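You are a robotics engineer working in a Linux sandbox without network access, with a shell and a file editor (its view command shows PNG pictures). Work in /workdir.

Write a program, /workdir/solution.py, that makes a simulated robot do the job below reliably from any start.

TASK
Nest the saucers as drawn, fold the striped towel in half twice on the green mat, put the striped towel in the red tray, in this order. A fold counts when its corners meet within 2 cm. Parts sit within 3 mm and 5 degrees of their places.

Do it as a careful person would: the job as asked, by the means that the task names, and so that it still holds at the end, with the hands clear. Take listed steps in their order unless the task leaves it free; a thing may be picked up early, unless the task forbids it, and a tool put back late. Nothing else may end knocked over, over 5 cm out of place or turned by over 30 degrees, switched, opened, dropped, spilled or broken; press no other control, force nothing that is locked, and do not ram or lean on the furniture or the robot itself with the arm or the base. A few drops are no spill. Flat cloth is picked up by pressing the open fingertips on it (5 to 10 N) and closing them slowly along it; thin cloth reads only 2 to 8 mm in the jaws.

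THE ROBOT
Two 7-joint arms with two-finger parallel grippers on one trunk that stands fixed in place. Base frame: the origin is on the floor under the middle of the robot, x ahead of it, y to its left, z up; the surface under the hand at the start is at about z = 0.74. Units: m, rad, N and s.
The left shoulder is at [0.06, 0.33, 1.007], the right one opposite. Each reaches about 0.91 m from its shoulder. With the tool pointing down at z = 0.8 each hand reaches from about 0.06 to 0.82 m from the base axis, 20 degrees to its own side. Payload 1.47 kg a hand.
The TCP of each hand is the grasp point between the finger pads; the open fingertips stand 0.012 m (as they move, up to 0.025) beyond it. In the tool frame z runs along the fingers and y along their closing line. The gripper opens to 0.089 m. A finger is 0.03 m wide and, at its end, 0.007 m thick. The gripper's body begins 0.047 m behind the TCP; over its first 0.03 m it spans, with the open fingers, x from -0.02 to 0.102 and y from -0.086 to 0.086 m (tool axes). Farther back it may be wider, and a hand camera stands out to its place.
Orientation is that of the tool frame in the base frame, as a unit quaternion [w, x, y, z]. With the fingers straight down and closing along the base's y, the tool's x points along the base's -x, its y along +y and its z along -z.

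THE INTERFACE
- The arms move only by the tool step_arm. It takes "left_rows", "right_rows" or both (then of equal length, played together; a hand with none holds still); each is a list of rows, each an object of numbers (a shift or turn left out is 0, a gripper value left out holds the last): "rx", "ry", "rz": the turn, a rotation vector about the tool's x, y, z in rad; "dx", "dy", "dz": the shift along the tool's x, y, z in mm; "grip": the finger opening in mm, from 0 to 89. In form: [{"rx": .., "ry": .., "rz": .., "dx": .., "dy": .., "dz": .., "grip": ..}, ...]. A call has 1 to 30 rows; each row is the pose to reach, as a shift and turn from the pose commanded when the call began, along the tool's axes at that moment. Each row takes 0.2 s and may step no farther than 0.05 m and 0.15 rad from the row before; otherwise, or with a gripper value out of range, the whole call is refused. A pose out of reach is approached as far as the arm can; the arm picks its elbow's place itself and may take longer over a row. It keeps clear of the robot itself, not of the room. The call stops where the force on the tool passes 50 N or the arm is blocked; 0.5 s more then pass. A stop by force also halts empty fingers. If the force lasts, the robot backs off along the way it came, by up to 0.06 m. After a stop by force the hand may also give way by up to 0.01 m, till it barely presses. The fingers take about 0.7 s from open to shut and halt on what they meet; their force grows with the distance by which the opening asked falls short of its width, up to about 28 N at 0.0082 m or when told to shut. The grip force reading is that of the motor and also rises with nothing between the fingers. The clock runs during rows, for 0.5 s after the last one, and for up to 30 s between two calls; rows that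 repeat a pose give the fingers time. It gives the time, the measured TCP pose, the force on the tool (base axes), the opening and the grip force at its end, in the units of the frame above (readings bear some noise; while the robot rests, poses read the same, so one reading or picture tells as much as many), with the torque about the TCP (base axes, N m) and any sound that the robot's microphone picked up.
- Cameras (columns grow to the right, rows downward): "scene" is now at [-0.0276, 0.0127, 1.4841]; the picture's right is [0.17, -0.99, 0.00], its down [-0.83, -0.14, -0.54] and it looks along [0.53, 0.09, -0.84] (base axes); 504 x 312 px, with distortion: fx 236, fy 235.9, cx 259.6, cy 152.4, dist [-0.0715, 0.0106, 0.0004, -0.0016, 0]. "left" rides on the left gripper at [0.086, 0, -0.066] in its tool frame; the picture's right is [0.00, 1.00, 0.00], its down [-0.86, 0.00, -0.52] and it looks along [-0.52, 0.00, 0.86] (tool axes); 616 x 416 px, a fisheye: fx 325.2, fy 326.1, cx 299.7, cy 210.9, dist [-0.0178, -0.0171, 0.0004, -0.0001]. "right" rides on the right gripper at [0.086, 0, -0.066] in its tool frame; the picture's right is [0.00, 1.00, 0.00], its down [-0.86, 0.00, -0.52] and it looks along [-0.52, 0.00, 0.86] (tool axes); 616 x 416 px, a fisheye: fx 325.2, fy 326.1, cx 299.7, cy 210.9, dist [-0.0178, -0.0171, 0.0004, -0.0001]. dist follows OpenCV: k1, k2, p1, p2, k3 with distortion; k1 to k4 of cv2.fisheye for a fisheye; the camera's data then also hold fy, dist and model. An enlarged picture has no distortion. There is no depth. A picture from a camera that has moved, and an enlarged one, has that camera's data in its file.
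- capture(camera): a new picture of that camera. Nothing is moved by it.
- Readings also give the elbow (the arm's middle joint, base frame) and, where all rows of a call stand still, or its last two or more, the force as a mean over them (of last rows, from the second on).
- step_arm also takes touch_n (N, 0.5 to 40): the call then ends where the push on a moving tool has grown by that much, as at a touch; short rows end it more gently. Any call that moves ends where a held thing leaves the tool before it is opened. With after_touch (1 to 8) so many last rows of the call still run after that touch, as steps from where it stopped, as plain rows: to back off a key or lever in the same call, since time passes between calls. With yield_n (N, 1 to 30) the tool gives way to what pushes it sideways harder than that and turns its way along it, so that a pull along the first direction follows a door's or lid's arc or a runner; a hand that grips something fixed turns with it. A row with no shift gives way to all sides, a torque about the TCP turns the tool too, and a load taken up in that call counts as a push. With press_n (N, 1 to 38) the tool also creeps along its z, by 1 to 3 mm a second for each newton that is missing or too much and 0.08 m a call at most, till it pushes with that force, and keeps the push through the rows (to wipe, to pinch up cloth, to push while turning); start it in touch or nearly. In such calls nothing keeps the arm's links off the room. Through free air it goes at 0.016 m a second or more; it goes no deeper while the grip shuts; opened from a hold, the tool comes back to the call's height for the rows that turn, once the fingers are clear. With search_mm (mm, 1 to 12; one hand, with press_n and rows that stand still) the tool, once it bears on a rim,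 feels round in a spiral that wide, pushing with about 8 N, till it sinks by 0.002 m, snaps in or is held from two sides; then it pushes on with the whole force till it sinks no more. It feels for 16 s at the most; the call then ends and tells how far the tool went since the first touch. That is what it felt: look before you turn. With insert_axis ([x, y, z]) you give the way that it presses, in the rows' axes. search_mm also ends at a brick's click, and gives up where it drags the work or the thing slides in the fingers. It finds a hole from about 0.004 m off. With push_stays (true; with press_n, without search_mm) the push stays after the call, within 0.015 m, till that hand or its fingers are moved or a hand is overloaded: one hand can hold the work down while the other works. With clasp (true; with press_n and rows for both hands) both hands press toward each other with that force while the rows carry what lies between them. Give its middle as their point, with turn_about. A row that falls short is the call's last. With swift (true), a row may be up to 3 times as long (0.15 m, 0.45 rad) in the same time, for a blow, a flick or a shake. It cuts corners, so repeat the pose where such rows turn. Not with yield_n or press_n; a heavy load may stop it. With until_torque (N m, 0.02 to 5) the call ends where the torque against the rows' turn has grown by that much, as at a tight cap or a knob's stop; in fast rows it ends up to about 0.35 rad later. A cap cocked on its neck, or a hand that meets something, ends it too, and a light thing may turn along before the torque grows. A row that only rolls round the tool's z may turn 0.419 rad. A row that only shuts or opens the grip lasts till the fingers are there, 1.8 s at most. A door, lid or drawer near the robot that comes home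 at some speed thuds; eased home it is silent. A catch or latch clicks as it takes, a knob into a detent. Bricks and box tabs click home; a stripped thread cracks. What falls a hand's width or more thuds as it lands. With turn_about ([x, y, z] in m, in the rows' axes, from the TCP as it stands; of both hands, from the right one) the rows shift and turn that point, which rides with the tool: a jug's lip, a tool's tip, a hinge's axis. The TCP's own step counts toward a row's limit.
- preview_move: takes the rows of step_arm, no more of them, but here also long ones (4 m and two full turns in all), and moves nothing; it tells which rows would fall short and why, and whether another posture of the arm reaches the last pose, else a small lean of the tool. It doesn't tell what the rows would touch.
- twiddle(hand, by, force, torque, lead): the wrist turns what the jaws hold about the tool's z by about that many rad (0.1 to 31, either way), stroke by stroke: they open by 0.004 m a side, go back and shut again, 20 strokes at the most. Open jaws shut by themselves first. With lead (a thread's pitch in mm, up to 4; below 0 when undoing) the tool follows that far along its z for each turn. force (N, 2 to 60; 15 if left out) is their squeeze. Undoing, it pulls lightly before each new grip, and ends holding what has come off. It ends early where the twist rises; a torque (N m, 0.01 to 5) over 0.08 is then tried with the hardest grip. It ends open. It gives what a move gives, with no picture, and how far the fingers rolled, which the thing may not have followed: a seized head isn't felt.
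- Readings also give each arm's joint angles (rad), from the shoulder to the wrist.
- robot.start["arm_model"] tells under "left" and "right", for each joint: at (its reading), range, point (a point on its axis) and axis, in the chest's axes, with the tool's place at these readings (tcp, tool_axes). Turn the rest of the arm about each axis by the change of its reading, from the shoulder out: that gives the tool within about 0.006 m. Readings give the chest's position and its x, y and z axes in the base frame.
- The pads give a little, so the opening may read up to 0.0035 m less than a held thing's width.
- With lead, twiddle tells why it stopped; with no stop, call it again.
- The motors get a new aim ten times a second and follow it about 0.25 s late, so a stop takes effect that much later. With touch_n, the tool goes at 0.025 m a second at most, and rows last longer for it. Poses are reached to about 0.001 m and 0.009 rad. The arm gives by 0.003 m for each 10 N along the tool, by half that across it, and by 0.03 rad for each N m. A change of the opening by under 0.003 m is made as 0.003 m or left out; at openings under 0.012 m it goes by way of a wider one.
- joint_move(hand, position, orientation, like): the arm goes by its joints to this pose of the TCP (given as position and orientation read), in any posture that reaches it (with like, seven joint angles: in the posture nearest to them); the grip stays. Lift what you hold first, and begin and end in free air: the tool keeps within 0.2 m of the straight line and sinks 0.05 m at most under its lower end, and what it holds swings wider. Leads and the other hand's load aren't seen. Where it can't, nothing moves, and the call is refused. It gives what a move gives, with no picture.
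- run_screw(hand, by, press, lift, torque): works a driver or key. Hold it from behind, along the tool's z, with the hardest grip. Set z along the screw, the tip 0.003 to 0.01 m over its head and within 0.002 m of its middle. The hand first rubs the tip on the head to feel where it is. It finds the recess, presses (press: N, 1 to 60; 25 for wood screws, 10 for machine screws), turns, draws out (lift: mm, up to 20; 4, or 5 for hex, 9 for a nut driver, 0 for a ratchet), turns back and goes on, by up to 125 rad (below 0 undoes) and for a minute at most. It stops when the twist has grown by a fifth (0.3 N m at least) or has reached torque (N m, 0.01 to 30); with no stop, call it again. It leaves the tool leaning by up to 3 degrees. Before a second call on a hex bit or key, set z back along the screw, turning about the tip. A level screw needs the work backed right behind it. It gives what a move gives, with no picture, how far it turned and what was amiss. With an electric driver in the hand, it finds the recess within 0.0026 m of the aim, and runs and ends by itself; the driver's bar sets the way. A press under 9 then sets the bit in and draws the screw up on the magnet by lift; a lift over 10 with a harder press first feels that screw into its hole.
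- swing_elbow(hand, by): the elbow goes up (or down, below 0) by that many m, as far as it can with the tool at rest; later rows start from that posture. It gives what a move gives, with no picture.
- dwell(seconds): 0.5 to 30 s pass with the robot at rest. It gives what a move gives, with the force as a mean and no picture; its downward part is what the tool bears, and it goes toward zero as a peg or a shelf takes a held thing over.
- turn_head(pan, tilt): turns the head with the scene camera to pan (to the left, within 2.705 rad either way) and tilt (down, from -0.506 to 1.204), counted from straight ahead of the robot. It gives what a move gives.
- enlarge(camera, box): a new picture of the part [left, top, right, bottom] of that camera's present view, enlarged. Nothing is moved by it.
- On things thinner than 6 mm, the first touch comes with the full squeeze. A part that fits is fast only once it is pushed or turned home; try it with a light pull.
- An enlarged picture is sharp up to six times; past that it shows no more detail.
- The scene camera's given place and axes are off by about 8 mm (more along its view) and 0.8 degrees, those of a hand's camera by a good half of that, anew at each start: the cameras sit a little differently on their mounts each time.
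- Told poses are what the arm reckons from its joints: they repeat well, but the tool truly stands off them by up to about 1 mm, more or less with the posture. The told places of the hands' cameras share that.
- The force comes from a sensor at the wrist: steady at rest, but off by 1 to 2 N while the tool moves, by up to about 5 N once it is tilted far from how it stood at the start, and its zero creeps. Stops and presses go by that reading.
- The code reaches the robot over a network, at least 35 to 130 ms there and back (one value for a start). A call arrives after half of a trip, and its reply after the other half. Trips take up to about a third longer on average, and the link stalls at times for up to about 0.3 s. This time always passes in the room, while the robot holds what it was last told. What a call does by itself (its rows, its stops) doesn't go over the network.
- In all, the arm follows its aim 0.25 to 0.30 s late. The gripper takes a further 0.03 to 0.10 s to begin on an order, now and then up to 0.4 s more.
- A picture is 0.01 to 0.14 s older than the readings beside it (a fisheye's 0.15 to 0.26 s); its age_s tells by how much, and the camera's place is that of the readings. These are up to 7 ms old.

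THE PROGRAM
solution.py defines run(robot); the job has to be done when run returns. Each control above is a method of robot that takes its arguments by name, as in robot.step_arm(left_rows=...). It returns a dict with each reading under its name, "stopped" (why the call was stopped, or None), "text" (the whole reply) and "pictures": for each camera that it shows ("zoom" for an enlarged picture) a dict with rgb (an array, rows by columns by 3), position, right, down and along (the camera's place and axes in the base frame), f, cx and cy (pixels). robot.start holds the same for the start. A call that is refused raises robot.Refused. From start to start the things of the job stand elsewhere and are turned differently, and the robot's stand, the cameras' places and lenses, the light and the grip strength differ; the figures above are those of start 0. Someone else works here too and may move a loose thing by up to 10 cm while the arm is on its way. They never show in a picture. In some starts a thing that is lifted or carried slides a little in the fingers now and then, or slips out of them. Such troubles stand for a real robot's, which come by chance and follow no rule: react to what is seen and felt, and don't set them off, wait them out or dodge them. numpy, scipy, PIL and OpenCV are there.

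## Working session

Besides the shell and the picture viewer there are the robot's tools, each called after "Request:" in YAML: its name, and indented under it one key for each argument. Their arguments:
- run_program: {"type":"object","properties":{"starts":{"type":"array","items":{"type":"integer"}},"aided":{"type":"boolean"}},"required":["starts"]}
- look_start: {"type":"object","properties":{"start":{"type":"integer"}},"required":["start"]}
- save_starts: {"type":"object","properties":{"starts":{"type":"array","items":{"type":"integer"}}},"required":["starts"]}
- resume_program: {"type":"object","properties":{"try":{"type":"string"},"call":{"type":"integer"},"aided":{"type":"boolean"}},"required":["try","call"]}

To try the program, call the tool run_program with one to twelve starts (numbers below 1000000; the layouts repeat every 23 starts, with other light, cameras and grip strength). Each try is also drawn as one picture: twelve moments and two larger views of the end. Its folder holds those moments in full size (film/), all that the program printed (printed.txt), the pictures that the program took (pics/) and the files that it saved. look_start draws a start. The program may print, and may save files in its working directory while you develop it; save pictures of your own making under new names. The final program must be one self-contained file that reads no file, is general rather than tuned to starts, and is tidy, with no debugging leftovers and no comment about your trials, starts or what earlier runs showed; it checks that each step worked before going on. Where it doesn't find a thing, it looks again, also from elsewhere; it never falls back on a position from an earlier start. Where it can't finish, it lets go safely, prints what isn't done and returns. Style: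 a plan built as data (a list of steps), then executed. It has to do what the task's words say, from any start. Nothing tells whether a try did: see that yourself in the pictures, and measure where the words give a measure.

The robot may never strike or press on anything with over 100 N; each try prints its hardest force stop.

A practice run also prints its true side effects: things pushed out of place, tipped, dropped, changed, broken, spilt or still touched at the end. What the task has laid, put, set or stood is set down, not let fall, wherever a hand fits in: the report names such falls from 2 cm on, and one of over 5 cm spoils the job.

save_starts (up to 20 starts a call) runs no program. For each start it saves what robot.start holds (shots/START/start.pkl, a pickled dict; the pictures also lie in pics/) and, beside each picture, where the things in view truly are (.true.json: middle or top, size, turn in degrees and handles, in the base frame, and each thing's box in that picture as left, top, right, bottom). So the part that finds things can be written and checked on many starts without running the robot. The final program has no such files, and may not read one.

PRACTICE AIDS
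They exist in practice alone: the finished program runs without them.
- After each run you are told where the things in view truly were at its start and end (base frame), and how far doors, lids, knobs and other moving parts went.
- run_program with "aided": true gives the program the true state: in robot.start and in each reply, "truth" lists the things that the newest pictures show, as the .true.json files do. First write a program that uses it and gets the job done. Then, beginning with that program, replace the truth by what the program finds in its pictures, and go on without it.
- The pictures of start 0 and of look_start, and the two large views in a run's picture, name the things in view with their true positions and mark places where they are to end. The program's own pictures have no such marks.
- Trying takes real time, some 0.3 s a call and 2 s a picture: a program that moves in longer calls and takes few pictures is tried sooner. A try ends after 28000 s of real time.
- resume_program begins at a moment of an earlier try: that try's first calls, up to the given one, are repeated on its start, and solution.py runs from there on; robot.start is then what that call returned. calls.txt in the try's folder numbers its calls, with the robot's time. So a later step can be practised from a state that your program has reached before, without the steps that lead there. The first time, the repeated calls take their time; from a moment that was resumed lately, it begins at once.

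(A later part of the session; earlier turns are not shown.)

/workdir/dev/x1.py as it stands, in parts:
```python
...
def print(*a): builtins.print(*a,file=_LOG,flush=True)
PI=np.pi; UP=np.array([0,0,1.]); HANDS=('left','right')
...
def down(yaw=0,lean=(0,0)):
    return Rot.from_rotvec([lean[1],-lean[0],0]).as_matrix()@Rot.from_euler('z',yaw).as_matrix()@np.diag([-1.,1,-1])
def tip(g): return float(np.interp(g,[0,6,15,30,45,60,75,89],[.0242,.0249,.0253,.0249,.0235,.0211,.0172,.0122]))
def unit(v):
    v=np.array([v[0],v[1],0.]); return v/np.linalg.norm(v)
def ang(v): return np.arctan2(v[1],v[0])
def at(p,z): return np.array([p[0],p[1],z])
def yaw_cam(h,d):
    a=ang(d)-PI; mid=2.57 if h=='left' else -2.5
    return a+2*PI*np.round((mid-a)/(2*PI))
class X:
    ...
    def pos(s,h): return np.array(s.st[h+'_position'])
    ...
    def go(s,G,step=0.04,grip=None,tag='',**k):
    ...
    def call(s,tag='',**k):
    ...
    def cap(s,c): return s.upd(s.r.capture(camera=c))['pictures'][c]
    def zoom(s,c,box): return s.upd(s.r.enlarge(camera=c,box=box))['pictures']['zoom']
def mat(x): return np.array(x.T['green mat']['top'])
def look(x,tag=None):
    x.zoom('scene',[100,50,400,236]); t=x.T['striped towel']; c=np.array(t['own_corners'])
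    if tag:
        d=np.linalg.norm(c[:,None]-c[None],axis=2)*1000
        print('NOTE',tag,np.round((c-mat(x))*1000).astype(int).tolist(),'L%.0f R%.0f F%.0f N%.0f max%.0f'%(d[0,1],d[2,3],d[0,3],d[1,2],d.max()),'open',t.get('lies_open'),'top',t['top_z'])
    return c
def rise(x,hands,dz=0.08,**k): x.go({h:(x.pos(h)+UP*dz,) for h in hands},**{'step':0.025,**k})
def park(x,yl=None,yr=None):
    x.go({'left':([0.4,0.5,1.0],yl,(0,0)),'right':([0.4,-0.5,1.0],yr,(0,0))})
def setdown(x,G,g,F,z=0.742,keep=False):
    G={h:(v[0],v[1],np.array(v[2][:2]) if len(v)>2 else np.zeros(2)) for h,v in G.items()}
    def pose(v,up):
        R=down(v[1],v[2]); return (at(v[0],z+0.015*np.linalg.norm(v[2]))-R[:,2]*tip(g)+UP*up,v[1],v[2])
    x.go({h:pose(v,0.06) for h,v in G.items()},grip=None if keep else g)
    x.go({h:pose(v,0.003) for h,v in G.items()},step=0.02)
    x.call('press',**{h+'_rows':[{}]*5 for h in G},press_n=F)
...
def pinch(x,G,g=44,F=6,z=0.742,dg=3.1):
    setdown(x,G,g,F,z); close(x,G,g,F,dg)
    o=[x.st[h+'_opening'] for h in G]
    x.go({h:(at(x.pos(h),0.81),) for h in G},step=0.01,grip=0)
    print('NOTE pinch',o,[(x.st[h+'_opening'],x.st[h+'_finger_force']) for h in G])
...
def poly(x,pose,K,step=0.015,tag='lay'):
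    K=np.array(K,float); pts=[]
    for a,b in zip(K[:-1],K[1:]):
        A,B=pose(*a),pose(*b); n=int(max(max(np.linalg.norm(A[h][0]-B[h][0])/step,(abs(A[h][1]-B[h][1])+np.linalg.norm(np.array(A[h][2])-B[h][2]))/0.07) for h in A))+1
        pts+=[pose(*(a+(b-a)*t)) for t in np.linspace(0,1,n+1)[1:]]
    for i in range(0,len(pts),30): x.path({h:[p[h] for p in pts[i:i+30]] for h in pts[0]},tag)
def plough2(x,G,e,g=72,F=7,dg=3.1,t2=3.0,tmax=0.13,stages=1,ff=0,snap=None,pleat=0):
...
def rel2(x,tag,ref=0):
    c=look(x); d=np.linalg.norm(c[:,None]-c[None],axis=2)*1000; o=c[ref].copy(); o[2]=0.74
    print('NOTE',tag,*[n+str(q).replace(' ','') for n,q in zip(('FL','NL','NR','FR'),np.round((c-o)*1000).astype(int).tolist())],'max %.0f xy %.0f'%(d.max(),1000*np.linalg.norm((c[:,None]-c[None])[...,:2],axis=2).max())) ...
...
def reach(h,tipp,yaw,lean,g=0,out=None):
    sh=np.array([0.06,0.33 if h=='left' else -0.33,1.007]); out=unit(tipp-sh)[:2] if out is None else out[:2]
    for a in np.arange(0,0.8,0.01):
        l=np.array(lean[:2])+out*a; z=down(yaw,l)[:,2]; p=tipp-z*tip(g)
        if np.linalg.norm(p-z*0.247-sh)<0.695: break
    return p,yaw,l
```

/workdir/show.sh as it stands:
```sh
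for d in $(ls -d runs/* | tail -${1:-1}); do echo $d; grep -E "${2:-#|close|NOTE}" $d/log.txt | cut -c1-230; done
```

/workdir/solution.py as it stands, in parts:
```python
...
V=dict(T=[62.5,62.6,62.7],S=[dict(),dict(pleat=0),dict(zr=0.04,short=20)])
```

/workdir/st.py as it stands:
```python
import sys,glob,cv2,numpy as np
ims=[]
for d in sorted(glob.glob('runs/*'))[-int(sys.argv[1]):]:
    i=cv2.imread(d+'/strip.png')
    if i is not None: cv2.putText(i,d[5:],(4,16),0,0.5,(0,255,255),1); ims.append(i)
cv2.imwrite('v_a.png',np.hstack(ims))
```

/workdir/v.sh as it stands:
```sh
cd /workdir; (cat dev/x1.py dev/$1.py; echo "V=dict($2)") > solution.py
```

Request:
resume_program:
  try: "046_start6"
  call: 29
  aided: true

```text
start 6: the program ran to its end; ended at 94 s after 19 calls; force stops 0; side effects: none; picture: runs/053_start6/film.png
truly, at the start (base frame, m): blue mixing saucer middle [0.29, -0.413, 0.753], turned 78.0 degrees; green mixing saucer middle [0.463, -0.311, 0.755], turned -106.0 degrees; yellow mixing saucer middle [0.37, -0.28, 0.755], turned -143.0 degrees; orange mixing saucer middle [0.528, -0.409, 0.754], turned 123.0 degrees; red mixing saucer middle [0.392, -0.403, 0.755], turned 78.0 degrees; saucer lid middle [0.248, -0.294, 0.76], turned 140.0 degrees; striped towel middle [0.306, 0.424, 0.728], its own corners [[0.482, 0.558, 0.664], [0.184, 0.556, 0.632], [0.178, 0.246, 0.684], [0.431, 0.212, 0.744]], 78% lying open; green mat top [0.425, 0.05, 0.74], turned -90.0 degrees; linen tray top [0.625, 0.425, 0.744], turned -90.0 degrees; saucer board middle [0.425, -0.305, 0.743], turned -90.0 degrees; saucer stand middle [0.555, -0.257, 0.753], turned -90.0 degrees; red tray middle [0.625, 0.425, 0.752], turned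 -90.0 degrees
truly, at the end (base frame, m): green mixing saucer middle [0.463, -0.311, 0.755], turned -106.0 degrees; yellow mixing saucer middle [0.37, -0.28, 0.755], turned -143.0 degrees; orange mixing saucer middle [0.528, -0.409, 0.754], turned 123.0 degrees; red mixing saucer middle [0.392, -0.403, 0.755], turned 78.0 degrees; saucer lid middle [0.248, -0.294, 0.76], turned 140.0 degrees; striped towel middle [0.386, -0.004, 0.745], its own corners [[0.328, -0.105, 0.76], [0.329, -0.098, 0.741], [0.334, -0.111, 0.741], [0.306, -0.11, 0.741]], 28% lying open; green mat top [0.425, 0.05, 0.74], turned -90.0 degrees; linen tray top [0.625, 0.425, 0.744], turned -90.0 degrees; saucer board middle [0.425, -0.305, 0.743], turned -90.0 degrees; saucer stand middle [0.555, -0.257, 0.753], turned -90.0 degrees
```

Request:
resume_program:
  try: "046_start6"
  call: 30
  aided: true

```text
start 6: the program ran to its end; ended at 74 s after 9 calls; force stops 0; side effects: brush towel is still touched; picture: runs/054_start6/film.png
truly, at the start (base frame, m): blue mixing saucer middle [0.29, -0.413, 0.753], turned 78.0 degrees; green mixing saucer middle [0.463, -0.311, 0.755], turned -106.0 degrees; yellow mixing saucer middle [0.37, -0.28, 0.755], turned -143.0 degrees; orange mixing saucer middle [0.528, -0.409, 0.754], turned 123.0 degrees; red mixing saucer middle [0.392, -0.403, 0.755], turned 78.0 degrees; saucer lid middle [0.248, -0.294, 0.76], turned 140.0 degrees; striped towel middle [0.306, 0.424, 0.728], its own corners [[0.482, 0.558, 0.664], [0.184, 0.556, 0.632], [0.178, 0.246, 0.684], [0.431, 0.212, 0.744]], 78% lying open; green mat top [0.425, 0.05, 0.74], turned -90.0 degrees; linen tray top [0.625, 0.425, 0.744], turned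 -90.0 degrees; saucer board middle [0.425, -0.305, 0.743], turned -90.0 degrees; saucer stand middle [0.555, -0.257, 0.753], turned -90.0 degrees; red tray middle [0.625, 0.425, 0.752], turned -90.0 degrees
truly, at the end (base frame, m): blue mixing saucer middle [0.29, -0.413, 0.753], turned 78.0 degrees; green mixing saucer middle [0.463, -0.311, 0.755], turned -106.0 degrees; yellow mixing saucer middle [0.37, -0.28, 0.755], turned -143.0 degrees; orange mixing saucer middle [0.528, -0.409, 0.754], turned 123.0 degrees; red mixing saucer middle [0.392, -0.403, 0.755], turned 78.0 degrees; saucer lid middle [0.248, -0.294, 0.76], turned 140.0 degrees; striped towel middle [0.465, -0.003, 0.751], its own corners [[0.588, -0.097, 0.782], [0.323, -0.103, 0.741], [0.332, -0.11, 0.742], [0.586, -0.094, 0.783]], 48% lying open; green mat top [0.425, 0.05, 0.74], turned -90.0 degrees; linen tray top [0.625, 0.425, 0.744], turned -90.0 degrees; saucer stand middle [0.555, -0.257, 0.753], turned -90.0 degrees; saucer board middle [0.425, -0.305, 0.743], turned -90.0 degrees; saucer leaflet middle [0.879, 0.215, 0.873], turned -90.0 degrees; red tray middle [0.625, 0.425, 0.752], turned -90.0 degrees
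```

Request:
resume_program:
  try: "046_start6"
  call: 31
  aided: true

```text
start 6: the program ran to its end; ended at 91 s after 19 calls; force stops 0; side effects: none; picture: runs/055_start6/film.png
truly, at the start (base frame, m): blue mixing saucer middle [0.29, -0.413, 0.753], turned 78.0 degrees; green mixing saucer middle [0.463, -0.311, 0.755], turned -106.0 degrees; yellow mixing saucer middle [0.37, -0.28, 0.755], turned -143.0 degrees; orange mixing saucer middle [0.528, -0.409, 0.754], turned 123.0 degrees; red mixing saucer middle [0.392, -0.403, 0.755], turned 78.0 degrees; saucer lid middle [0.248, -0.294, 0.76], turned 140.0 degrees; striped towel middle [0.306, 0.424, 0.728], its own corners [[0.482, 0.558, 0.664], [0.184, 0.556, 0.632], [0.178, 0.246, 0.684], [0.431, 0.212, 0.744]], 78% lying open; green mat top [0.425, 0.05, 0.74], turned -90.0 degrees; linen tray top [0.625, 0.425, 0.744], turned -90.0 degrees; saucer board middle [0.425, -0.305, 0.743], turned -90.0 degrees; saucer stand middle [0.555, -0.257, 0.753], turned -90.0 degrees; red tray middle [0.625, 0.425, 0.752], turned -90.0 degrees
truly, at the end (base frame, m): blue mixing saucer middle [0.29, -0.413, 0.753], turned 78.0 degrees; green mixing saucer middle [0.463, -0.311, 0.755], turned -106.0 degrees; yellow mixing saucer middle [0.37, -0.28, 0.755], turned -143.0 degrees; orange mixing saucer middle [0.528, -0.409, 0.754], turned 123.0 degrees; red mixing saucer middle [0.392, -0.403, 0.755], turned 78.0 degrees; saucer lid middle [0.248, -0.294, 0.76], turned 140.0 degrees; striped towel middle [0.38, -0.004, 0.745], its own corners [[0.315, -0.104, 0.762], [0.327, -0.097, 0.741], [0.333, -0.111, 0.741], [0.3, -0.116, 0.75]], 28% lying open; green mat top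 [0.425, 0.05, 0.74], turned -90.0 degrees; linen tray top [0.625, 0.425, 0.744], turned -90.0 degrees; saucer board middle [0.425, -0.305, 0.743], turned -90.0 degrees; saucer stand middle [0.555, -0.257, 0.753], turned -90.0 degrees
```

```bash
cd /workdir; sh show.sh 3 "#|NOTE|pleat" | cut -c1-200; python3 st.py 3
```

```text
runs/053_start6
NOTE {}
NOTE f1 FL[299,14,1] NL[0,0,1] NR[3,-1,1] FR[298,16,3] max 299 xy 299
76.4 pleat left [0.562, 0.0711, 0.7663] F [-0.4, -0.4, 2.6] T [-0.02, 0.05, 0.01] op 0.0028 27.8 
76.4 pleat right [0.57, -0.0729, 0.7693] F [-3.5, 0.1, 10.8] T [-0.1, 0.08, -0.01] op 0.0092 23.4 
NOTE plough [0.0088, 0.0064] [(0.0036, 7.8), (0.0028, 27.8)]
NOTE down FL[22,-2,14] NL[0,0,1] NR[4,-10,1] FR[-2,0,41] max 42 xy 24
    #  left hand out of reach, approached as far as the arm can: row 1 (row 1: joint 1 at its end (1 is at the shoulder); short by 0.037 m and 0.052 rad)
NOTE free FL[-1,-7,20] NL[0,0,1] NR[5,-13,1] FR[-23,-12,1] max 29 xy 28
runs/054_start6
NOTE {'pleat': 0}
NOTE f1 FL[299,14,1] NL[0,0,1] NR[3,-1,1] FR[298,16,3] max 299 xy 299
NOTE plough [0.0088, 0.0068] [(0.0084, 26.4), (0.0032, 12.1)]
runs/055_start6
NOTE {'zr': 0.04, 'short': 20}
NOTE f1 FL[299,14,1] NL[0,0,1] NR[3,-1,1] FR[298,16,3] max 299 xy 299
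75.8 pleat left [0.5623, 0.0714, 0.7664] F [-0.3, -1.0, 2.1] T [-0.02, 0.05, 0.03] op 0.0028 27.8 
75.8 pleat right [0.5703, -0.073, 0.7693] F [-2.3, 0.0, 9.0] T [-0.05, 0.01, 0.02] op 0.0088 28.2 
NOTE plough [0.0088, 0.0068] [(0.0088, 28.3), (0.0028, 28.2)]
NOTE down FL[25,-4,37] NL[0,0,1] NR[6,-10,1] FR[0,-13,60] max 60 xy 27
    # lay right hand out of reach, approached as far as the arm can: row 8 (row 8: joint 1 at its end (1 is at the shoulder); short by 0.009 m and 0.0 rad)
    #  left hand out of reach, approached as far as the arm can: row 1 (row 1: joint 1 at its end (1 is at the shoulder); short by 0.037 m and 0.052 rad)
    #  right hand out of reach, approached as far as the arm can: row 1 (row 1: joint 1 at its end (1 is at the shoulder); short by 0.033 m and 0.052 rad)
NOTE free FL[-12,-7,22] NL[0,0,1] NR[6,-14,1] FR[-27,-19,10] max 35 xy 33[ WARN:0@0.012] global loadsave.cpp:275 findDecoder imread_('runs/054_start6/strip.png'): can't open/read file: check file path/integrity
```

View /workdir/v_a.png

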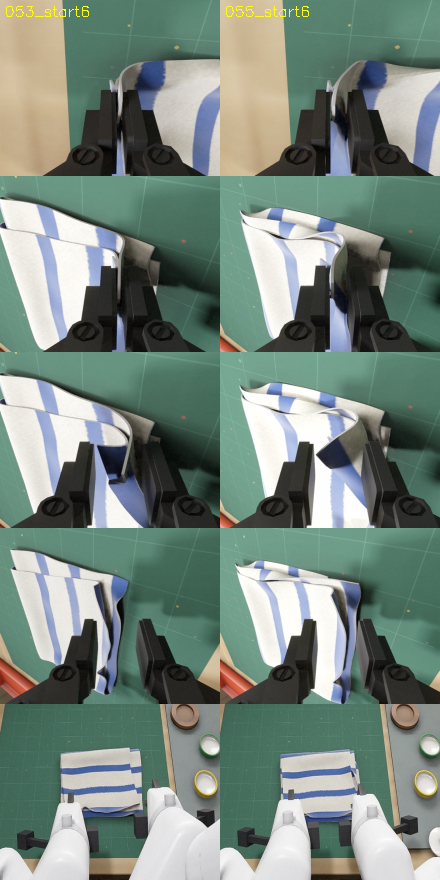

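```bash
cd /workdir; cut -c1-60 runs/018_start6/calls.txt | sed -n 9,14p; cat > dev/e38.py <<'E'
EX=np.array([1.,0,0]); EY=np.array([0,1.,0])
def fpose(G,e,g):
    def pose(s,z,a=0):
        out={}
        for h,(p,yw) in G.items():
            R=down(yw,e[:2]*a); y=R[:,1]*np.sign(down(yw)[:,1]@e)
            out[h]=(at(p+e*s/1000,0.74+z/1000)+y*g/2000-R[:,2]*tip(g),yw,e[:2]*a)
        return out
    return pose
def onmat(x):
    m=mat(x); FL,NL,NR,FR=look(x); e=unit(FR-NR); u=np.array([-e[1],e[0],0])
    p=FR-e*0.15+u*0.03; q=np.array([m[0]-0.035,m[1]-0.185,0])
    setdown(x,{'right':(p,yaw_cam('right',u))},89,6); z=x.pos('right')[2]
    k=p+(q-p)*np.array([1,0.55,0])
    x.go({'right':(at(k,z),-PI/2)},step=0.02,press_n=6); x.go({'right':(at(q,z),-PI/2)},step=0.02,press_n=6); rise(x,['right'],0.12)
def fold1(x,v,ims):
    m=mat(x); park(x,yaw_cam('left',EY),yaw_cam('right',EY)); FL,NL,NR,FR=rel2(x,'flat',2); u=unit(FL+NL-FR-NR); e=np.cross(u,UP); b=e*v['b1']/1000
    G={'left':((FL+NL)/2-u*0.033+b,yaw_cam('left',u)),'right':((FR+NR)/2+u*0.017+b,yaw_cam('right',u))}
    pinch(x,G)
    P={h:x.pos(h)+x.R(h)[:,2]*0.024 for h in G}; C=(P['left']+P['right'])/2; half=np.linalg.norm(P['left']-P['right'])/2; r0=ang(u); sg=v['sg']
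    def pose(px,py,z,a,r):
        uu=np.array([np.cos(r),np.sin(r),0])
        return {h:reach(h,np.array([px,py,0.74+z])+uu*k*half,yaw_cam(h,uu),-EX*sg*a) for h,k in (('left',1),('right',-1))}
    xc=min(m[0],0.5); x0=xc-sg*0.075; y=m[1]+0.02; r=PI/2
    poly(x,pose,[(C[0],C[1],C[2]-0.74,0,r0),(C[0],C[1],0.11,0,r0),((C[0]+x0)/2,y,0.165,0,r),(x0,y,0.165,0,r)],step=0.015); rel2(x,'hang',2)
    poly(x,pose,[(x0,y,0.165,0,r),(x0+sg*0.01,y,0.145,0,r),(x0+sg*v['run'],y,0.008,v['ll'],r)],step=0.012); rel2(x,'laid',2)
    x.call('open',**{h+'_rows':[{'grip':25}]*2 for h in G}); x.go({h:(x.pos(h)-x.R(h)[:,2]*0.07,) for h in G},step=0.02)
    park(x,yaw_cam('left',EY),yaw_cam('right',EY)); rel2(x,'f1',2); ims.append(x.zoom('scene',[170,90,370,250])['rgb'])
def arch(x,h,p,w,yaw,v,ims):
    # p: point on the edge that is pushed; w: push direction
    g=89; tl=lambda g:v['t2']/(g+7); G={h:(p,yaw)}
    pose=fpose(G,w,g); x.go(pose(-6,60,tl(g)),grip=g); x.go(pose(-6,3,tl(g)),step=0.02); x.call('press',**{h+'_rows':[{}]*5},press_n=v['F'])
    p0,_,l0=pose(-6,0,tl(g))[h]; R0=down(yaw,l0); rows=[]
    for a in np.arange(g-3.1,v['ga'],-3.1):
        p1,_,l1=fpose(G,w,a)(-6+g-a,0,tl(a))[h]
        rows.append(dict(zip(('dx','dy','dz','rx','ry','rz'),map(float,np.r_[R0.T@(p1-p0)*1000,Rot.from_matrix(R0.T@down(yaw,l1)).as_rotvec()])),grip=float(a)))
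    x.call('close',**{h+'_rows':rows},press_n=v['F']); ims.append(x.zoom(h,[150,110,450,350])['rgb']); rel2(x,'arch',2)
    rise(x,[h],0.07); rel2(x,'free arch',2)
def fold2(x,v,ims):
    FL,NL,NR,FR=look(x); sg=v['sg']; e=unit(FR+NR-FL-NL); w=np.cross(UP,e)*sg; o=(FL+NL)/2; h='left'
    oo=FL if FL@w<NL@w else NL; o=o+w*((oo-o)@w)
    arch(x,h,o+e*v['ia']/1000,w,yaw_cam(h,-e),v,ims)
    g=v['g']; a=v['a']; G={h:(o+w*v['is']/1000-e*0.003,yaw_cam(h,-w))}; pose=fpose(G,e,g)
    def snap(t): ims.append(x.zoom(h,[150,110,450,350])['rgb']); rel2(x,t,2)
    x.go(pose(-25,70,a),grip=g); x.go(pose(-20,7,a),step=0.015); snap('before'); cur=(-20,7,a)
    for nx in v['way']: poly(x,pose,[cur,nx],step=0.006); cur=nx; snap(str(nx))
    gs=[g-(g-4)*t for t in (.25,.5,.75,1,1,1)]
    rows=x.rows(h,[fpose(G,e,q)(*cur)[h] for q in gs])
    for r,q in zip(rows,gs): r['grip']=float(q if q>12 else 0)
    x.call('close',left_rows=rows); snap('closed'); print('NOTE op',x.st['left_opening'],x.st['left_finger_force'])
    c=look(x); A=(c[0]+c[1])/2; P=x.pos(h)+x.R(h)[:,2]*0.024; dep=(P-A)@x.R(h)[:,2]; lat=((FR+NR)/2-A)@w; print('NOTE depth',dep,'lat',lat)
    def pose(s,z,a=0,t=0): return {h:reach(h,at(P+e*s+w*t,0.74+z),G[h][1],e[:2]*a)}
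    S=((FR+NR)/2-P)@e-dep-v['short']/1000; H=v['H']; l=v['lean']; zr=v['zr']
    poly(x,pose,[(0,P[2]-0.74,cur[2],0),(0.05,H*0.75,0.4,0),(S/2,H,-0.1,lat),(S-0.06,H*0.65,-l*0.8,lat),(S-0.012,zr+0.02,-l,lat),(S,zr,-l,lat)],step=0.012); snap('down')
    x.call('open',left_rows=[{'grip':v['og']}]*2); snap('open')
    poly(x,pose,[(S,zr,-l,lat),(S+0.05,zr+0.012,-l,lat),(S+0.06,zr+0.05,-l,lat)],step=0.008)
    park(x); rel2(x,'free',2); ims.append(x.zoom('scene',[190,110,370,254])['rgb'])
def main(robot):
    v=dict(stage=1,sg=1,b1=0,run=0.15,ll=0.3,t2=2.5,F=8,ga=55,ia=22,g=45,a=0.8,way=[(12,7,.8),(16,26,.8),(24,18,.8)],H=0.13,short=5,lean=0.6,zr=0.016,og=25); v['is']=58
    k=int(np.argmin(np.abs(np.array(V['T'])-robot.start['time']))); v.update(V['S'][k]); print('NOTE',V['S'][k])
    x=X(robot); x.cap('scene'); ims=[]
    try:
        if v['stage']<1: robot.turn_head(pan=0.0,tilt=0.95); park(x,None,-PI/2); x.cap('scene'); onmat(x)
        if v['stage']<2: fold1(x,v,ims)
        fold2(x,v,ims)
    finally:
        ims=[cv2.resize((255*(i/255.)**0.7).astype(np.uint8),(200,160),interpolation=cv2.INTER_AREA) for i in ims]; ims+=[ims[0]*0]*(-len(ims)%2); n=len(ims)//2
        cv2.imwrite('strip.png',np.hstack([np.vstack(ims[:n]),np.vstack(ims[n:])])[...,::-1])
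E
sh v.sh e38 "T=[0],S=[dict(stage=0)]"
```

```text
9 17.8 s step_arm
10 19.0 s step_arm
11 23.1 s step_arm
12 23.2 s enlarge
```

Request:
run_program:
  starts: [6,18]
  aided: true

```text
start 6: the program ran to its end; ended at 104 s after 63 calls; force stops 0; side effects: none; picture: runs/056_start6/film.png
truly, at the start (base frame, m): blue mixing saucer middle [0.29, -0.413, 0.753], turned 78.0 degrees; green mixing saucer middle [0.463, -0.311, 0.755], turned -106.0 degrees; yellow mixing saucer middle [0.37, -0.28, 0.755], turned -143.0 degrees; orange mixing saucer middle [0.528, -0.409, 0.754], turned 123.0 degrees; red mixing saucer middle [0.392, -0.403, 0.755], turned 78.0 degrees; saucer lid middle [0.248, -0.294, 0.76], turned 140.0 degrees; striped towel middle [0.306, 0.424, 0.728], its own corners [[0.482, 0.558, 0.664], [0.184, 0.556, 0.632], [0.178, 0.246, 0.684], [0.431, 0.212, 0.744]], 78% lying open; green mat top [0.425, 0.05, 0.74], turned -90.0 degrees; linen tray top [0.625, 0.425, 0.744], turned -90.0 degrees; saucer board middle [0.425, -0.305, 0.743], turned -90.0 degrees; saucer stand middle [0.555, -0.257, 0.753], turned -90.0 degrees; red tray middle [0.625, 0.425, 0.752], turned -90.0 degrees
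truly, at the end (base frame, m): blue mixing saucer middle [0.29, -0.413, 0.753], turned 78.0 degrees; green mixing saucer middle [0.463, -0.311, 0.755], turned -106.0 degrees; yellow mixing saucer middle [0.37, -0.28, 0.755], turned -143.0 degrees; orange mixing saucer middle [0.528, -0.409, 0.754], turned 123.0 degrees; red mixing saucer middle [0.392, -0.403, 0.755], turned 78.0 degrees; saucer lid middle [0.248, -0.294, 0.76], turned 140.0 degrees; striped towel middle [0.439, 0.072, 0.742], its own corners [[0.374, 0.287, 0.741], [0.368, 0.282, 0.741], [0.367, -0.134, 0.744], [0.368, -0.132, 0.741]], 52% lying open; green mat top [0.425, 0.05, 0.74], turned -90.0 degrees; linen tray top [0.625, 0.425, 0.744], turned -90.0 degrees; saucer stand middle [0.555, -0.257, 0.753], turned -90.0 degrees; saucer board middle [0.425, -0.305, 0.743], turned -90.0 degrees

start 18: the program ran to its end; ended at 114 s after 66 calls; force stops 0; side effects: none; picture: runs/056_start18/film.png
truly, at the start (base frame, m): blue mixing saucer middle [0.681, -0.308, 0.755], turned -4.0 degrees; green mixing saucer middle [0.431, -0.349, 0.755], turned -90.0 degrees; yellow mixing saucer middle [0.552, -0.143, 0.753], turned 69.0 degrees; orange mixing saucer middle [0.608, -0.303, 0.755], turned -90.0 degrees; red mixing saucer middle [0.521, -0.284, 0.755], turned -11.0 degrees; saucer lid middle [0.41, -0.181, 0.76], turned -141.0 degrees; striped towel middle [0.456, 0.402, 0.738], its own corners [[0.626, 0.605, 0.741], [0.329, 0.624, 0.723], [0.325, 0.209, 0.691], [0.587, 0.184, 0.744]], 95% lying open; green mat top [0.575, 0.1, 0.74], turned -90.0 degrees; linen tray top [0.775, 0.475, 0.744], turned -90.0 degrees; saucer board middle [0.575, -0.255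, 0.743], turned -90.0 degrees; saucer stand middle [0.705, -0.207, 0.753], turned -90.0 degrees
truly, at the end (base frame, m): blue mixing saucer middle [0.681, -0.308, 0.755], turned -4.0 degrees; green mixing saucer middle [0.431, -0.349, 0.755], turned -90.0 degrees; yellow mixing saucer middle [0.555, -0.146, 0.753], turned 64.0 degrees; orange mixing saucer middle [0.608, -0.303, 0.755], turned -90.0 degrees; red mixing saucer middle [0.521, -0.284, 0.755], turned -11.0 degrees; saucer lid middle [0.41, -0.181, 0.76], turned -141.0 degrees; striped towel middle [0.517, 0.123, 0.742], its own corners [[0.445, 0.337, 0.741], [0.44, 0.331, 0.741], [0.453, -0.087, 0.744], [0.454, -0.082, 0.741]], 52% lying open; green mat top [0.575, 0.1, 0.74], turned -90.0 degrees; linen tray top [0.775, 0.475, 0.744], turned -90.0 degrees; saucer board middle [0.575, -0.255, 0.743], turned -90.0 degrees
```

```bash
cd /workdir; sh show.sh 2 "#|NOTE|press" | cut -c1-130; python3 st.py 2
```

```text
runs/056_start18
NOTE {'stage': 0}
12.3 press right [0.4399, 0.2287, 0.7536] F [-1.1, -1.3, 6.0] T [-0.04, 0.13, 0.02] op 0.0888 0.1 
NOTE flat FL[276,432,1] NL[-20,417,1] NR[0,0,2] FR[295,11,4] max 514 xy 514
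33.5 press left [0.5252, 0.2718, 0.7652] F [-2.2, 0.4, 6.4] T [0.04, 0.07, 0.01] op 0.0447 1.1 
33.5 press right [0.5433, -0.0974, 0.765] F [-2.2, -1.4, 7.0] T [-0.09, 0.09, -0.02] op 0.0443 1.4 
NOTE pinch [0.0023, 0.0032] [(0.0023, 27.5), (0.0027, 3.1)]
NOTE hang FL[0,429,31] NL[-4,421,27] NR[0,0,38] FR[23,9,32] max 429 xy 429
NOTE laid FL[-8,428,1] NL[-13,422,2] NR[0,0,4] FR[1,6,1] max 428 xy 428
NOTE f1 FL[-8,427,1] NL[-13,421,2] NR[0,0,4] FR[1,5,1] max 427 xy 427
70.7 press left [0.479, 0.3162, 0.7538] F [-3.3, 0.2, 8.2] T [0.07, 0.21, 0.0] op 0.0892 0.4 
NOTE arch FL[13,424,4] NL[12,418,7] NR[0,0,4] FR[1,5,1] max 424 xy 424
    #  stopped in row 3 (left hand): the held thing left the tool; the commanded pose is now the measured one
NOTE free arch FL[-8,424,1] NL[-13,418,1] NR[0,0,4] FR[1,5,1] max 424 xy 424
NOTE before FL[-8,424,1] NL[-13,418,1] NR[0,0,4] FR[1,5,1] max 424 xy 424
NOTE (12, 7, 0.8) FL[-8,424,1] NL[-13,418,1] NR[0,0,4] FR[1,5,1] max 424 xy 424
NOTE (16, 26, 0.8) FL[-8,424,1] NL[-13,418,1] NR[0,0,4] FR[1,5,1] max 424 xy 424
NOTE (24, 18, 0.8) FL[-8,424,1] NL[-13,418,1] NR[0,0,4] FR[1,5,1] max 424 xy 424
NOTE closed FL[-8,424,1] NL[-13,418,1] NR[0,0,4] FR[1,5,1] max 424 xy 424
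NOTE op 0.0 21.9
NOTE depth 0.0010540382898442896 lat 7.826516754859247e-05
NOTE down FL[-8,424,1] NL[-13,418,1] NR[0,0,4] FR[1,5,1] max 424 xy 424
NOTE open FL[-8,424,1] NL[-13,418,1] NR[0,0,4] FR[1,5,1] max 424 xy 424
NOTE free FL[-8,424,1] NL[-13,418,1] NR[0,0,4] FR[1,5,1] max 424 xy 424
runs/056_start6
NOTE {'stage': 0}
11.8 press right [0.2868, 0.2625, 0.7527] F [-1.2, -2.6, 7.5] T [-0.07, 0.05, 0.0] op 0.0892 0.2 
NOTE flat FL[272,434,1] NL[-10,422,1] NR[0,0,2] FR[298,13,4] max 512 xy 512
34.6 press left [0.3751, 0.221, 0.7651] F [-1.9, 0.8, 5.4] T [0.03, 0.05, 0.01] op 0.0444 0.7 
34.6 press right [0.3911, -0.1501, 0.7649] F [-1.7, -0.7, 5.4] T [-0.08, 0.08, 0.0] op 0.044 0.6 
NOTE pinch [0.0028, 0.0028] [(0.0028, 4.0), (0.0028, 3.8)]
NOTE hang FL[1,426,31] NL[-6,421,29] NR[0,0,31] FR[8,4,30] max 426 xy 426
NOTE laid FL[7,424,1] NL[0,418,2] NR[0,0,4] FR[1,2,1] max 424 xy 424
NOTE f1 FL[7,424,1] NL[0,418,2] NR[0,0,4] FR[1,2,1] max 424 xy 424
70.8 press left [0.4056, 0.2642, 0.7534] F [-2.1, 0.5, 6.7] T [0.0, 0.15, 0.0] op 0.0892 0.8 
NOTE arch FL[27,421,4] NL[25,415,5] NR[0,0,4] FR[1,2,1] max 422 xy 422
    #  stopped in row 3 (left hand): the held thing left the tool; the commanded pose is now the measured one
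NOTE free arch FL[7,421,1] NL[1,416,1] NR[0,0,4] FR[1,2,1] max 421 xy 421
NOTE before FL[7,421,1] NL[1,416,1] NR[0,0,4] FR[1,2,1] max 421 xy 421
NOTE (12, 7, 0.8) FL[7,421,1] NL[1,416,1] NR[0,0,4] FR[1,2,1] max 421 xy 421
NOTE (16, 26, 0.8) FL[7,421,1] NL[1,416,1] NR[0,0,4] FR[1,2,1] max 421 xy 421
NOTE (24, 18, 0.8) FL[7,421,1] NL[1,416,1] NR[0,0,4] FR[1,2,1] max 421 xy 421
NOTE closed FL[7,421,1] NL[1,416,1] NR[0,0,4] FR[1,2,1] max 421 xy 421
NOTE op 0.0 22.9
NOTE depth 0.00034588650320542676 lat -0.0005178439327212317
    # lay left hand out of reach, approached as far as the arm can: row 2 (row 2: joint 1 at its end (1 is at the shoulder); short
NOTE down FL[7,421,1] NL[1,416,1] NR[0,0,4] FR[1,2,1] max 421 xy 421
NOTE open FL[7,421,1] NL[1,416,1] NR[0,0,4] FR[1,2,1] max 421 xy 421
NOTE CRASH ^^^^^^^^^^^^^^^^^^^^^^^^^^^^^^^^^^^^^^^^^^^^^^^ |   File "solution.py", line 54, in call |     r=s.upd(s.r.step_arm(**k
```

View /workdir/v_a.png

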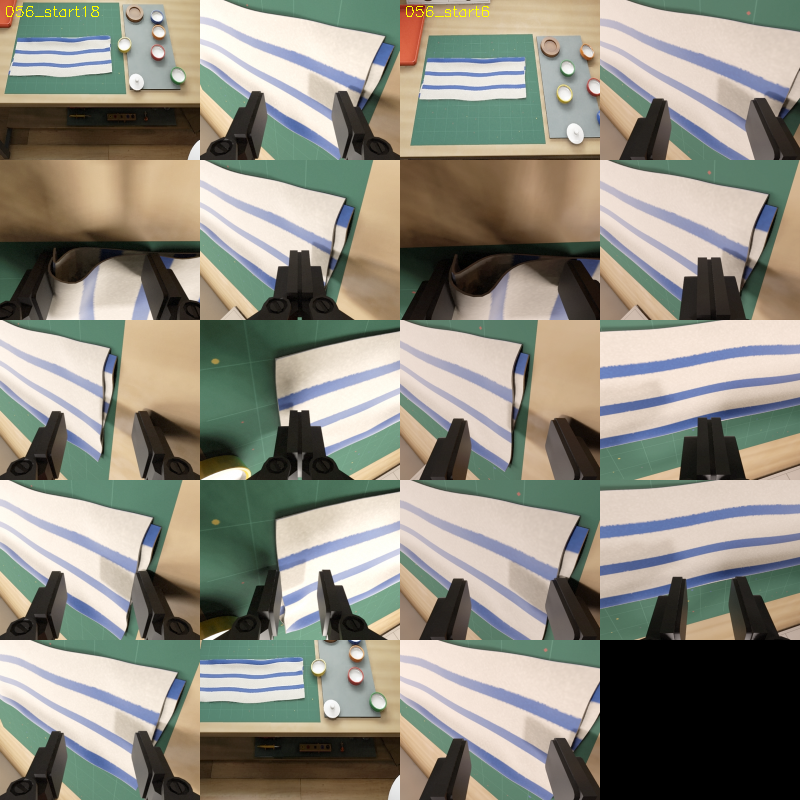

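```bash
cd /workdir; cut -c1-60 runs/056_start6/calls.txt | sed -n 26,36p; python3 - <<'E'
s=open('/workdir/dev/e38.py').read()
a=s.index("def arch("); b=s.index("def fold2(")
s=s[:a]+'''def arch(x,h,p,w,yaw,v,ims):
    g=v['ga']; setdown(x,{h:(p-w*0.025,yaw)},g,3,0.74)
    x.go({h:(x.pos(h)+w*(v['push']+10)/1000,)},step=0.006,press_n=3,tag='push'); ims.append(x.zoom('scene',[150,110,290,222])['rgb']); rel2(x,'arch',2)
    x.go({h:(x.pos(h)-w*0.03+UP*0.002,)},step=0.005); rise(x,[h],0.07); rel2(x,'free arch',2)
'''+s[b:]
s=s.replace("""    arch(x,h,o+e*v['ia']/1000,w,yaw_cam(h,-e),v,ims)
""","""    arch(x,h,o+e*v['ia']/1000+w*0.152*(v['side']<0),w*v['side'],yaw_cam(h,-w),v,ims)
    c=look(x); oo=(c[0]+c[1])/2; o=oo+w*(v['is']/1000); o=at(o,0)
""").replace("o+w*v['is']/1000-e*0.003","o-e*0.003").replace("ga=55,ia=22","ga=30,ia=30,side=1,push=40").replace("v['is']=58","v['is']=55")
open('/workdir/dev/e39.py','w').write(s)
E
```

```text
26 65.5 s step_arm
27 65.6 s enlarge
28 65.7 s enlarge
29 65.8 s enlarge
30 68.0 s step_arm
31 69.2 s step_arm
32 70.8 s step_arm
33 73.4 s step_arm
34 73.5 s enlarge
35 73.6 s enlarge
36 74.6 s step_arm
```

```bash
cd /workdir; sh v.sh e39 "T=[65.6,65.7,65.8],S=[dict(stage=2),dict(stage=2,side=-1,**{'is':85})]"
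```

```text
(no output)
```

Request:
resume_program:
  try: "056_start6"
  call: 27
  aided: true

```text
start 6: the program ran to its end; ended at 103 s after 38 calls; force stops 0; side effects: none; picture: runs/057_start6/film.png
truly, at the start (base frame, m): blue mixing saucer middle [0.29, -0.413, 0.753], turned 78.0 degrees; green mixing saucer middle [0.463, -0.311, 0.755], turned -106.0 degrees; yellow mixing saucer middle [0.37, -0.28, 0.755], turned -143.0 degrees; orange mixing saucer middle [0.528, -0.409, 0.754], turned 123.0 degrees; red mixing saucer middle [0.392, -0.403, 0.755], turned 78.0 degrees; saucer lid middle [0.248, -0.294, 0.76], turned 140.0 degrees; striped towel middle [0.306, 0.424, 0.728], its own corners [[0.482, 0.558, 0.664], [0.184, 0.556, 0.632], [0.178, 0.246, 0.684], [0.431, 0.212, 0.744]], 78% lying open; green mat top [0.425, 0.05, 0.74], turned -90.0 degrees; linen tray top [0.625, 0.425, 0.744], turned -90.0 degrees; saucer board middle [0.425, -0.305, 0.743], turned -90.0 degrees; saucer stand middle [0.555, -0.257, 0.753], turned -90.0 degrees; red tray middle [0.625, 0.425, 0.752], turned -90.0 degrees
truly, at the end (base frame, m): blue mixing saucer middle [0.29, -0.413, 0.753], turned 78.0 degrees; green mixing saucer middle [0.463, -0.311, 0.755], turned -106.0 degrees; yellow mixing saucer middle [0.37, -0.28, 0.755], turned -143.0 degrees; orange mixing saucer middle [0.528, -0.409, 0.754], turned 123.0 degrees; red mixing saucer middle [0.392, -0.403, 0.755], turned 78.0 degrees; saucer lid middle [0.248, -0.294, 0.76], turned 140.0 degrees; striped towel middle [0.449, 0.07, 0.742], its own corners [[0.408, 0.29, 0.741], [0.4, 0.286, 0.741], [0.365, -0.131, 0.744], [0.366, -0.129, 0.741]], 51%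 lying open; green mat top [0.425, 0.05, 0.74], turned -90.0 degrees; linen tray top [0.625, 0.425, 0.744], turned -90.0 degrees; saucer stand middle [0.555, -0.257, 0.753], turned -90.0 degrees; saucer board middle [0.425, -0.305, 0.743], turned -90.0 degrees
```

Request:
resume_program:
  try: "056_start6"
  call: 28
  aided: true

```text
start 6: the program ran to its end; ended at 114 s after 41 calls; force stops 0; side effects: none; picture: runs/058_start6/film.png
truly, at the start (base frame, m): blue mixing saucer middle [0.29, -0.413, 0.753], turned 78.0 degrees; green mixing saucer middle [0.463, -0.311, 0.755], turned -106.0 degrees; yellow mixing saucer middle [0.37, -0.28, 0.755], turned -143.0 degrees; orange mixing saucer middle [0.528, -0.409, 0.754], turned 123.0 degrees; red mixing saucer middle [0.392, -0.403, 0.755], turned 78.0 degrees; saucer lid middle [0.248, -0.294, 0.76], turned 140.0 degrees; striped towel middle [0.306, 0.424, 0.728], its own corners [[0.482, 0.558, 0.664], [0.184, 0.556, 0.632], [0.178, 0.246, 0.684], [0.431, 0.212, 0.744]], 78% lying open; green mat top [0.425, 0.05, 0.74], turned -90.0 degrees; linen tray top [0.625, 0.425, 0.744], turned -90.0 degrees; saucer board middle [0.425, -0.305, 0.743], turned -90.0 degrees; saucer stand middle [0.555, -0.257, 0.753], turned -90.0 degrees; red tray middle [0.625, 0.425, 0.752], turned -90.0 degrees
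truly, at the end (base frame, m): blue mixing saucer middle [0.29, -0.413, 0.753], turned 78.0 degrees; green mixing saucer middle [0.463, -0.311, 0.755], turned -106.0 degrees; yellow mixing saucer middle [0.37, -0.28, 0.755], turned -143.0 degrees; orange mixing saucer middle [0.528, -0.409, 0.754], turned 123.0 degrees; red mixing saucer middle [0.392, -0.403, 0.755], turned 78.0 degrees; saucer lid middle [0.248, -0.294, 0.76], turned 140.0 degrees; striped towel middle [0.432, 0.07, 0.742], its own corners [[0.35, 0.279, 0.741], [0.344, 0.272, 0.742], [0.369, -0.134, 0.744], [0.37, -0.132, 0.741]], 51% lying open; green mat top [0.425, 0.05, 0.74], turned -90.0 degrees; linen tray top [0.625, 0.425, 0.744], turned -90.0 degrees; saucer board middle [0.425, -0.305, 0.743], turned -90.0 degrees; red tray middle [0.625, 0.425, 0.752], turned -90.0 degrees; saucer stand middle [0.555, -0.257, 0.753], turned -90.0 degrees
```

```bash
cd /workdir; sh show.sh 2 "#|NOTE (free|arch|before)|push" | cut -c1-130; python3 st.py 2
```

```text
runs/057_start6
79.2 push left [0.3919, 0.2564, 0.7649] F [-1.2, -0.4, 1.5] T [-0.07, -0.04, -0.01] op 0.03 1.0 
NOTE arch FL[46,420,1] NL[44,413,2] NR[0,0,4] FR[1,3,1] max 423 xy 423
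NOTE free arch FL[43,421,1] NL[35,417,1] NR[0,0,4] FR[1,2,1] max 423 xy 423
NOTE before FL[43,421,1] NL[35,417,1] NR[0,0,4] FR[1,2,1] max 423 xy 423
    # lay left hand out of reach, approached as far as the arm can: row 2 (row 2: joint 1 at its end (1 is at the shoulder); short
runs/058_start6
79.3 push left [0.4932, 0.2552, 0.7649] F [-0.3, 0.5, 2.0] T [0.01, 0.02, -0.02] op 0.03 0.1 
NOTE arch FL[-19,414,1] NL[-25,407,2] NR[0,0,4] FR[1,3,1] max 414 xy 414
NOTE free arch FL[-19,413,1] NL[-25,406,2] NR[0,0,4] FR[1,2,1] max 413 xy 413
NOTE before FL[-19,413,1] NL[-25,406,2] NR[0,0,4] FR[1,2,1] max 413 xy 413
NOTE free FL[-19,413,1] NL[-25,406,2] NR[0,0,4] FR[1,2,1] max 413 xy 413Traceback (most recent call last):
  File "/workdir/st.py", line 6, in <module>
    cv2.imwrite('v_a.png',np.hstack(ims))
                          ~~~~~~~~~^^^^^
    return _nx.concatenate(arrs, 1, dtype=dtype, casting=casting)
           ~~~~~~~~~~~~~~~^^^^^^^^^^^^^^^^^^^^^^^^^^^^^^^^^^^^^^^
ValueError: all the input array dimensions except for the concatenation axis must match exactly, but along dimension 0, the array at index 0 has size 640 and the array at index 1 has size 800
```

View /workdir/v_a.png

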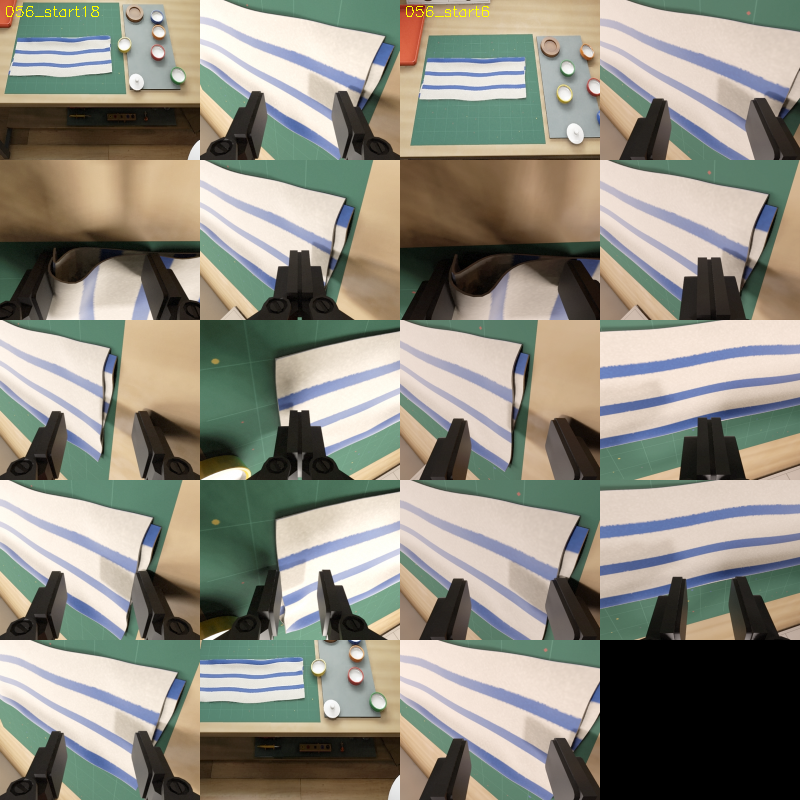

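```bash
cd /workdir; sed -i 's/cv2.imwrite(.v_a.png.,np.hstack(ims))/H=max(i.shape[0] for i in ims); cv2.imwrite("v_a.png",np.hstack([np.pad(i,((0,H-i.shape[0]),(0,0),(0,0))) for i in ims])[:int(sys.argv[2]) if len(sys.argv)>2 else H])/' st.py; python3 st.py 2 320
```

```text
(no output)
```

View /workdir/v_a.png

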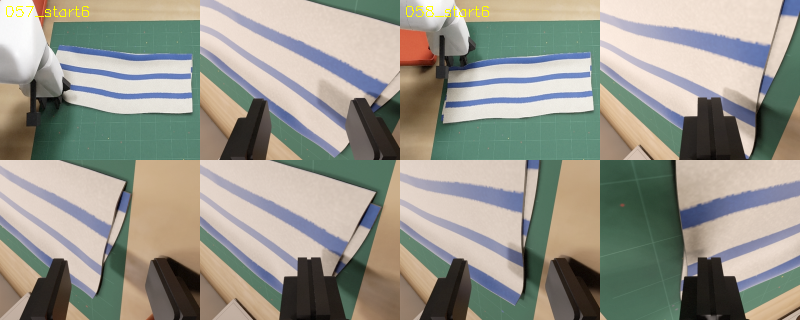

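```bash
cd /workdir; python3 - <<'E'
s=open('/workdir/dev/e38.py').read()
a=s.index("def arch("); b=s.index("def main(")
s=s[:a]+'''def fold2(x,v,ims):
    FL,NL,NR,FR=rel2(x,'f1',2); sg=v['sg']; e=unit(FR+NR-FL-NL); w=np.cross(UP,e)*sg; o=(FL+NL)/2; h='left'; d=v['d']/1000
    def snap(t): ims.append(x.zoom(h,[90,20,510,356])['rgb']); rel2(x,t,2)
    yw=yaw_cam(h,-w); p=o+w*v['is']/1000+e*0.006
    if v['mode']=='plough': plough2(x,{h:(p+e*d,yw)},e,v['d']+12,v['F'],t2=v['t2'],tmax=0.15)
    else: pinch(x,{h:(p+e*d,yw)},v['g'],v['F'])
    snap('up'); P=x.pos(h)+x.R(h)[:,2]*0.024
    def pose(s,z,a=0): return {h:reach(h,at(P+e*s,0.74+z),yw,e[:2]*a)}
    S=((FR+NR)/2-P)@e-v['short']/1000; H=v['H']; l=v['lean']; zr=v['zr']
    poly(x,pose,[(0,P[2]-0.74,0.1),(0.06,H*0.8,0),(S/2,H,-0.1)],step=0.012); snap('mid')
    poly(x,pose,[(S/2,H,-0.1),(S-0.08,H*0.75,-l*0.7)],step=0.012); snap('late')
    poly(x,pose,[(S-0.08,H*0.75,-l*0.7),(S-0.015,zr+0.025,-l),(S,zr,-l)],step=0.012); snap('down')
    x.call('open',left_rows=[{'grip':v['og']}]*2)
    poly(x,pose,[(S,zr,-l),(S+0.045,zr+0.004,-l*0.5),(S+0.06,zr+0.05,0)],step=0.008); snap('off')
    park(x); rel2(x,'free',2); ims.append(x.zoom('scene',[220,110,380,238])['rgb'])
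'''+s[b:]
s=s.replace("ga=55,ia=22,g=45,a=0.8,way=[(12,7,.8),(16,26,.8),(24,18,.8)],H=0.13,short=5,lean=0.6,zr=0.016,og=25); v['is']=58","g=44,d=33,mode='plough',H=0.15,short=26,lean=0.4,zr=0.014,og=25); v['is']=125")
s=s.replace("ims+=[ims[0]*0]*(-len(ims)%2); n=len(ims)//2","").replace("np.hstack([np.vstack(ims[:n]),np.vstack(ims[n:])])","np.vstack(ims[-6:])")
open('/workdir/dev/e40.py','w').write(s)
E
sh v.sh e40 "T=[65.6,65.7,65.8],S=[dict(stage=2),dict(stage=2,**{'is':85}),dict(stage=2,mode='pinch',d=28,short=34,**{'is':132})]"
```

```text
(no output)
```

Request:
resume_program:
  try: "056_start6"
  call: 27
  aided: true

```text
start 6: the program ran to its end; ended at 102 s after 26 calls; force stops 0; side effects: none; picture: runs/059_start6/film.png
truly, at the start (base frame, m): blue mixing saucer middle [0.29, -0.413, 0.753], turned 78.0 degrees; green mixing saucer middle [0.463, -0.311, 0.755], turned -106.0 degrees; yellow mixing saucer middle [0.37, -0.28, 0.755], turned -143.0 degrees; orange mixing saucer middle [0.528, -0.409, 0.754], turned 123.0 degrees; red mixing saucer middle [0.392, -0.403, 0.755], turned 78.0 degrees; saucer lid middle [0.248, -0.294, 0.76], turned 140.0 degrees; striped towel middle [0.306, 0.424, 0.728], its own corners [[0.482, 0.558, 0.664], [0.184, 0.556, 0.632], [0.178, 0.246, 0.684], [0.431, 0.212, 0.744]], 78% lying open; green mat top [0.425, 0.05, 0.74], turned -90.0 degrees; linen tray top [0.625, 0.425, 0.744], turned -90.0 degrees; saucer board middle [0.425, -0.305, 0.743], turned -90.0 degrees; saucer stand middle [0.555, -0.257, 0.753], turned -90.0 degrees; red tray middle [0.625, 0.425, 0.752], turned -90.0 degrees
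truly, at the end (base frame, m): blue mixing saucer middle [0.29, -0.413, 0.753], turned 78.0 degrees; green mixing saucer middle [0.463, -0.311, 0.755], turned -106.0 degrees; yellow mixing saucer middle [0.37, -0.28, 0.755], turned -143.0 degrees; orange mixing saucer middle [0.528, -0.409, 0.754], turned 123.0 degrees; red mixing saucer middle [0.392, -0.403, 0.755], turned 78.0 degrees; saucer lid middle [0.248, -0.294, 0.76], turned 140.0 degrees; striped towel middle [0.46, -0.062, 0.747], its own corners [[0.488, -0.033, 0.747], [0.478, -0.07, 0.767], [0.371, -0.152, 0.744], [0.37, -0.146, 0.741]], 26% lying open; green mat top [0.425, 0.05, 0.74], turned -90.0 degrees; linen tray top [0.625, 0.425, 0.744], turned -90.0 degrees; saucer board middle [0.425, -0.305, 0.743], turned -90.0 degrees; red tray middle [0.625, 0.425, 0.752], turned -90.0 degrees; saucer stand middle [0.555, -0.257, 0.753], turned -90.0 degrees
```

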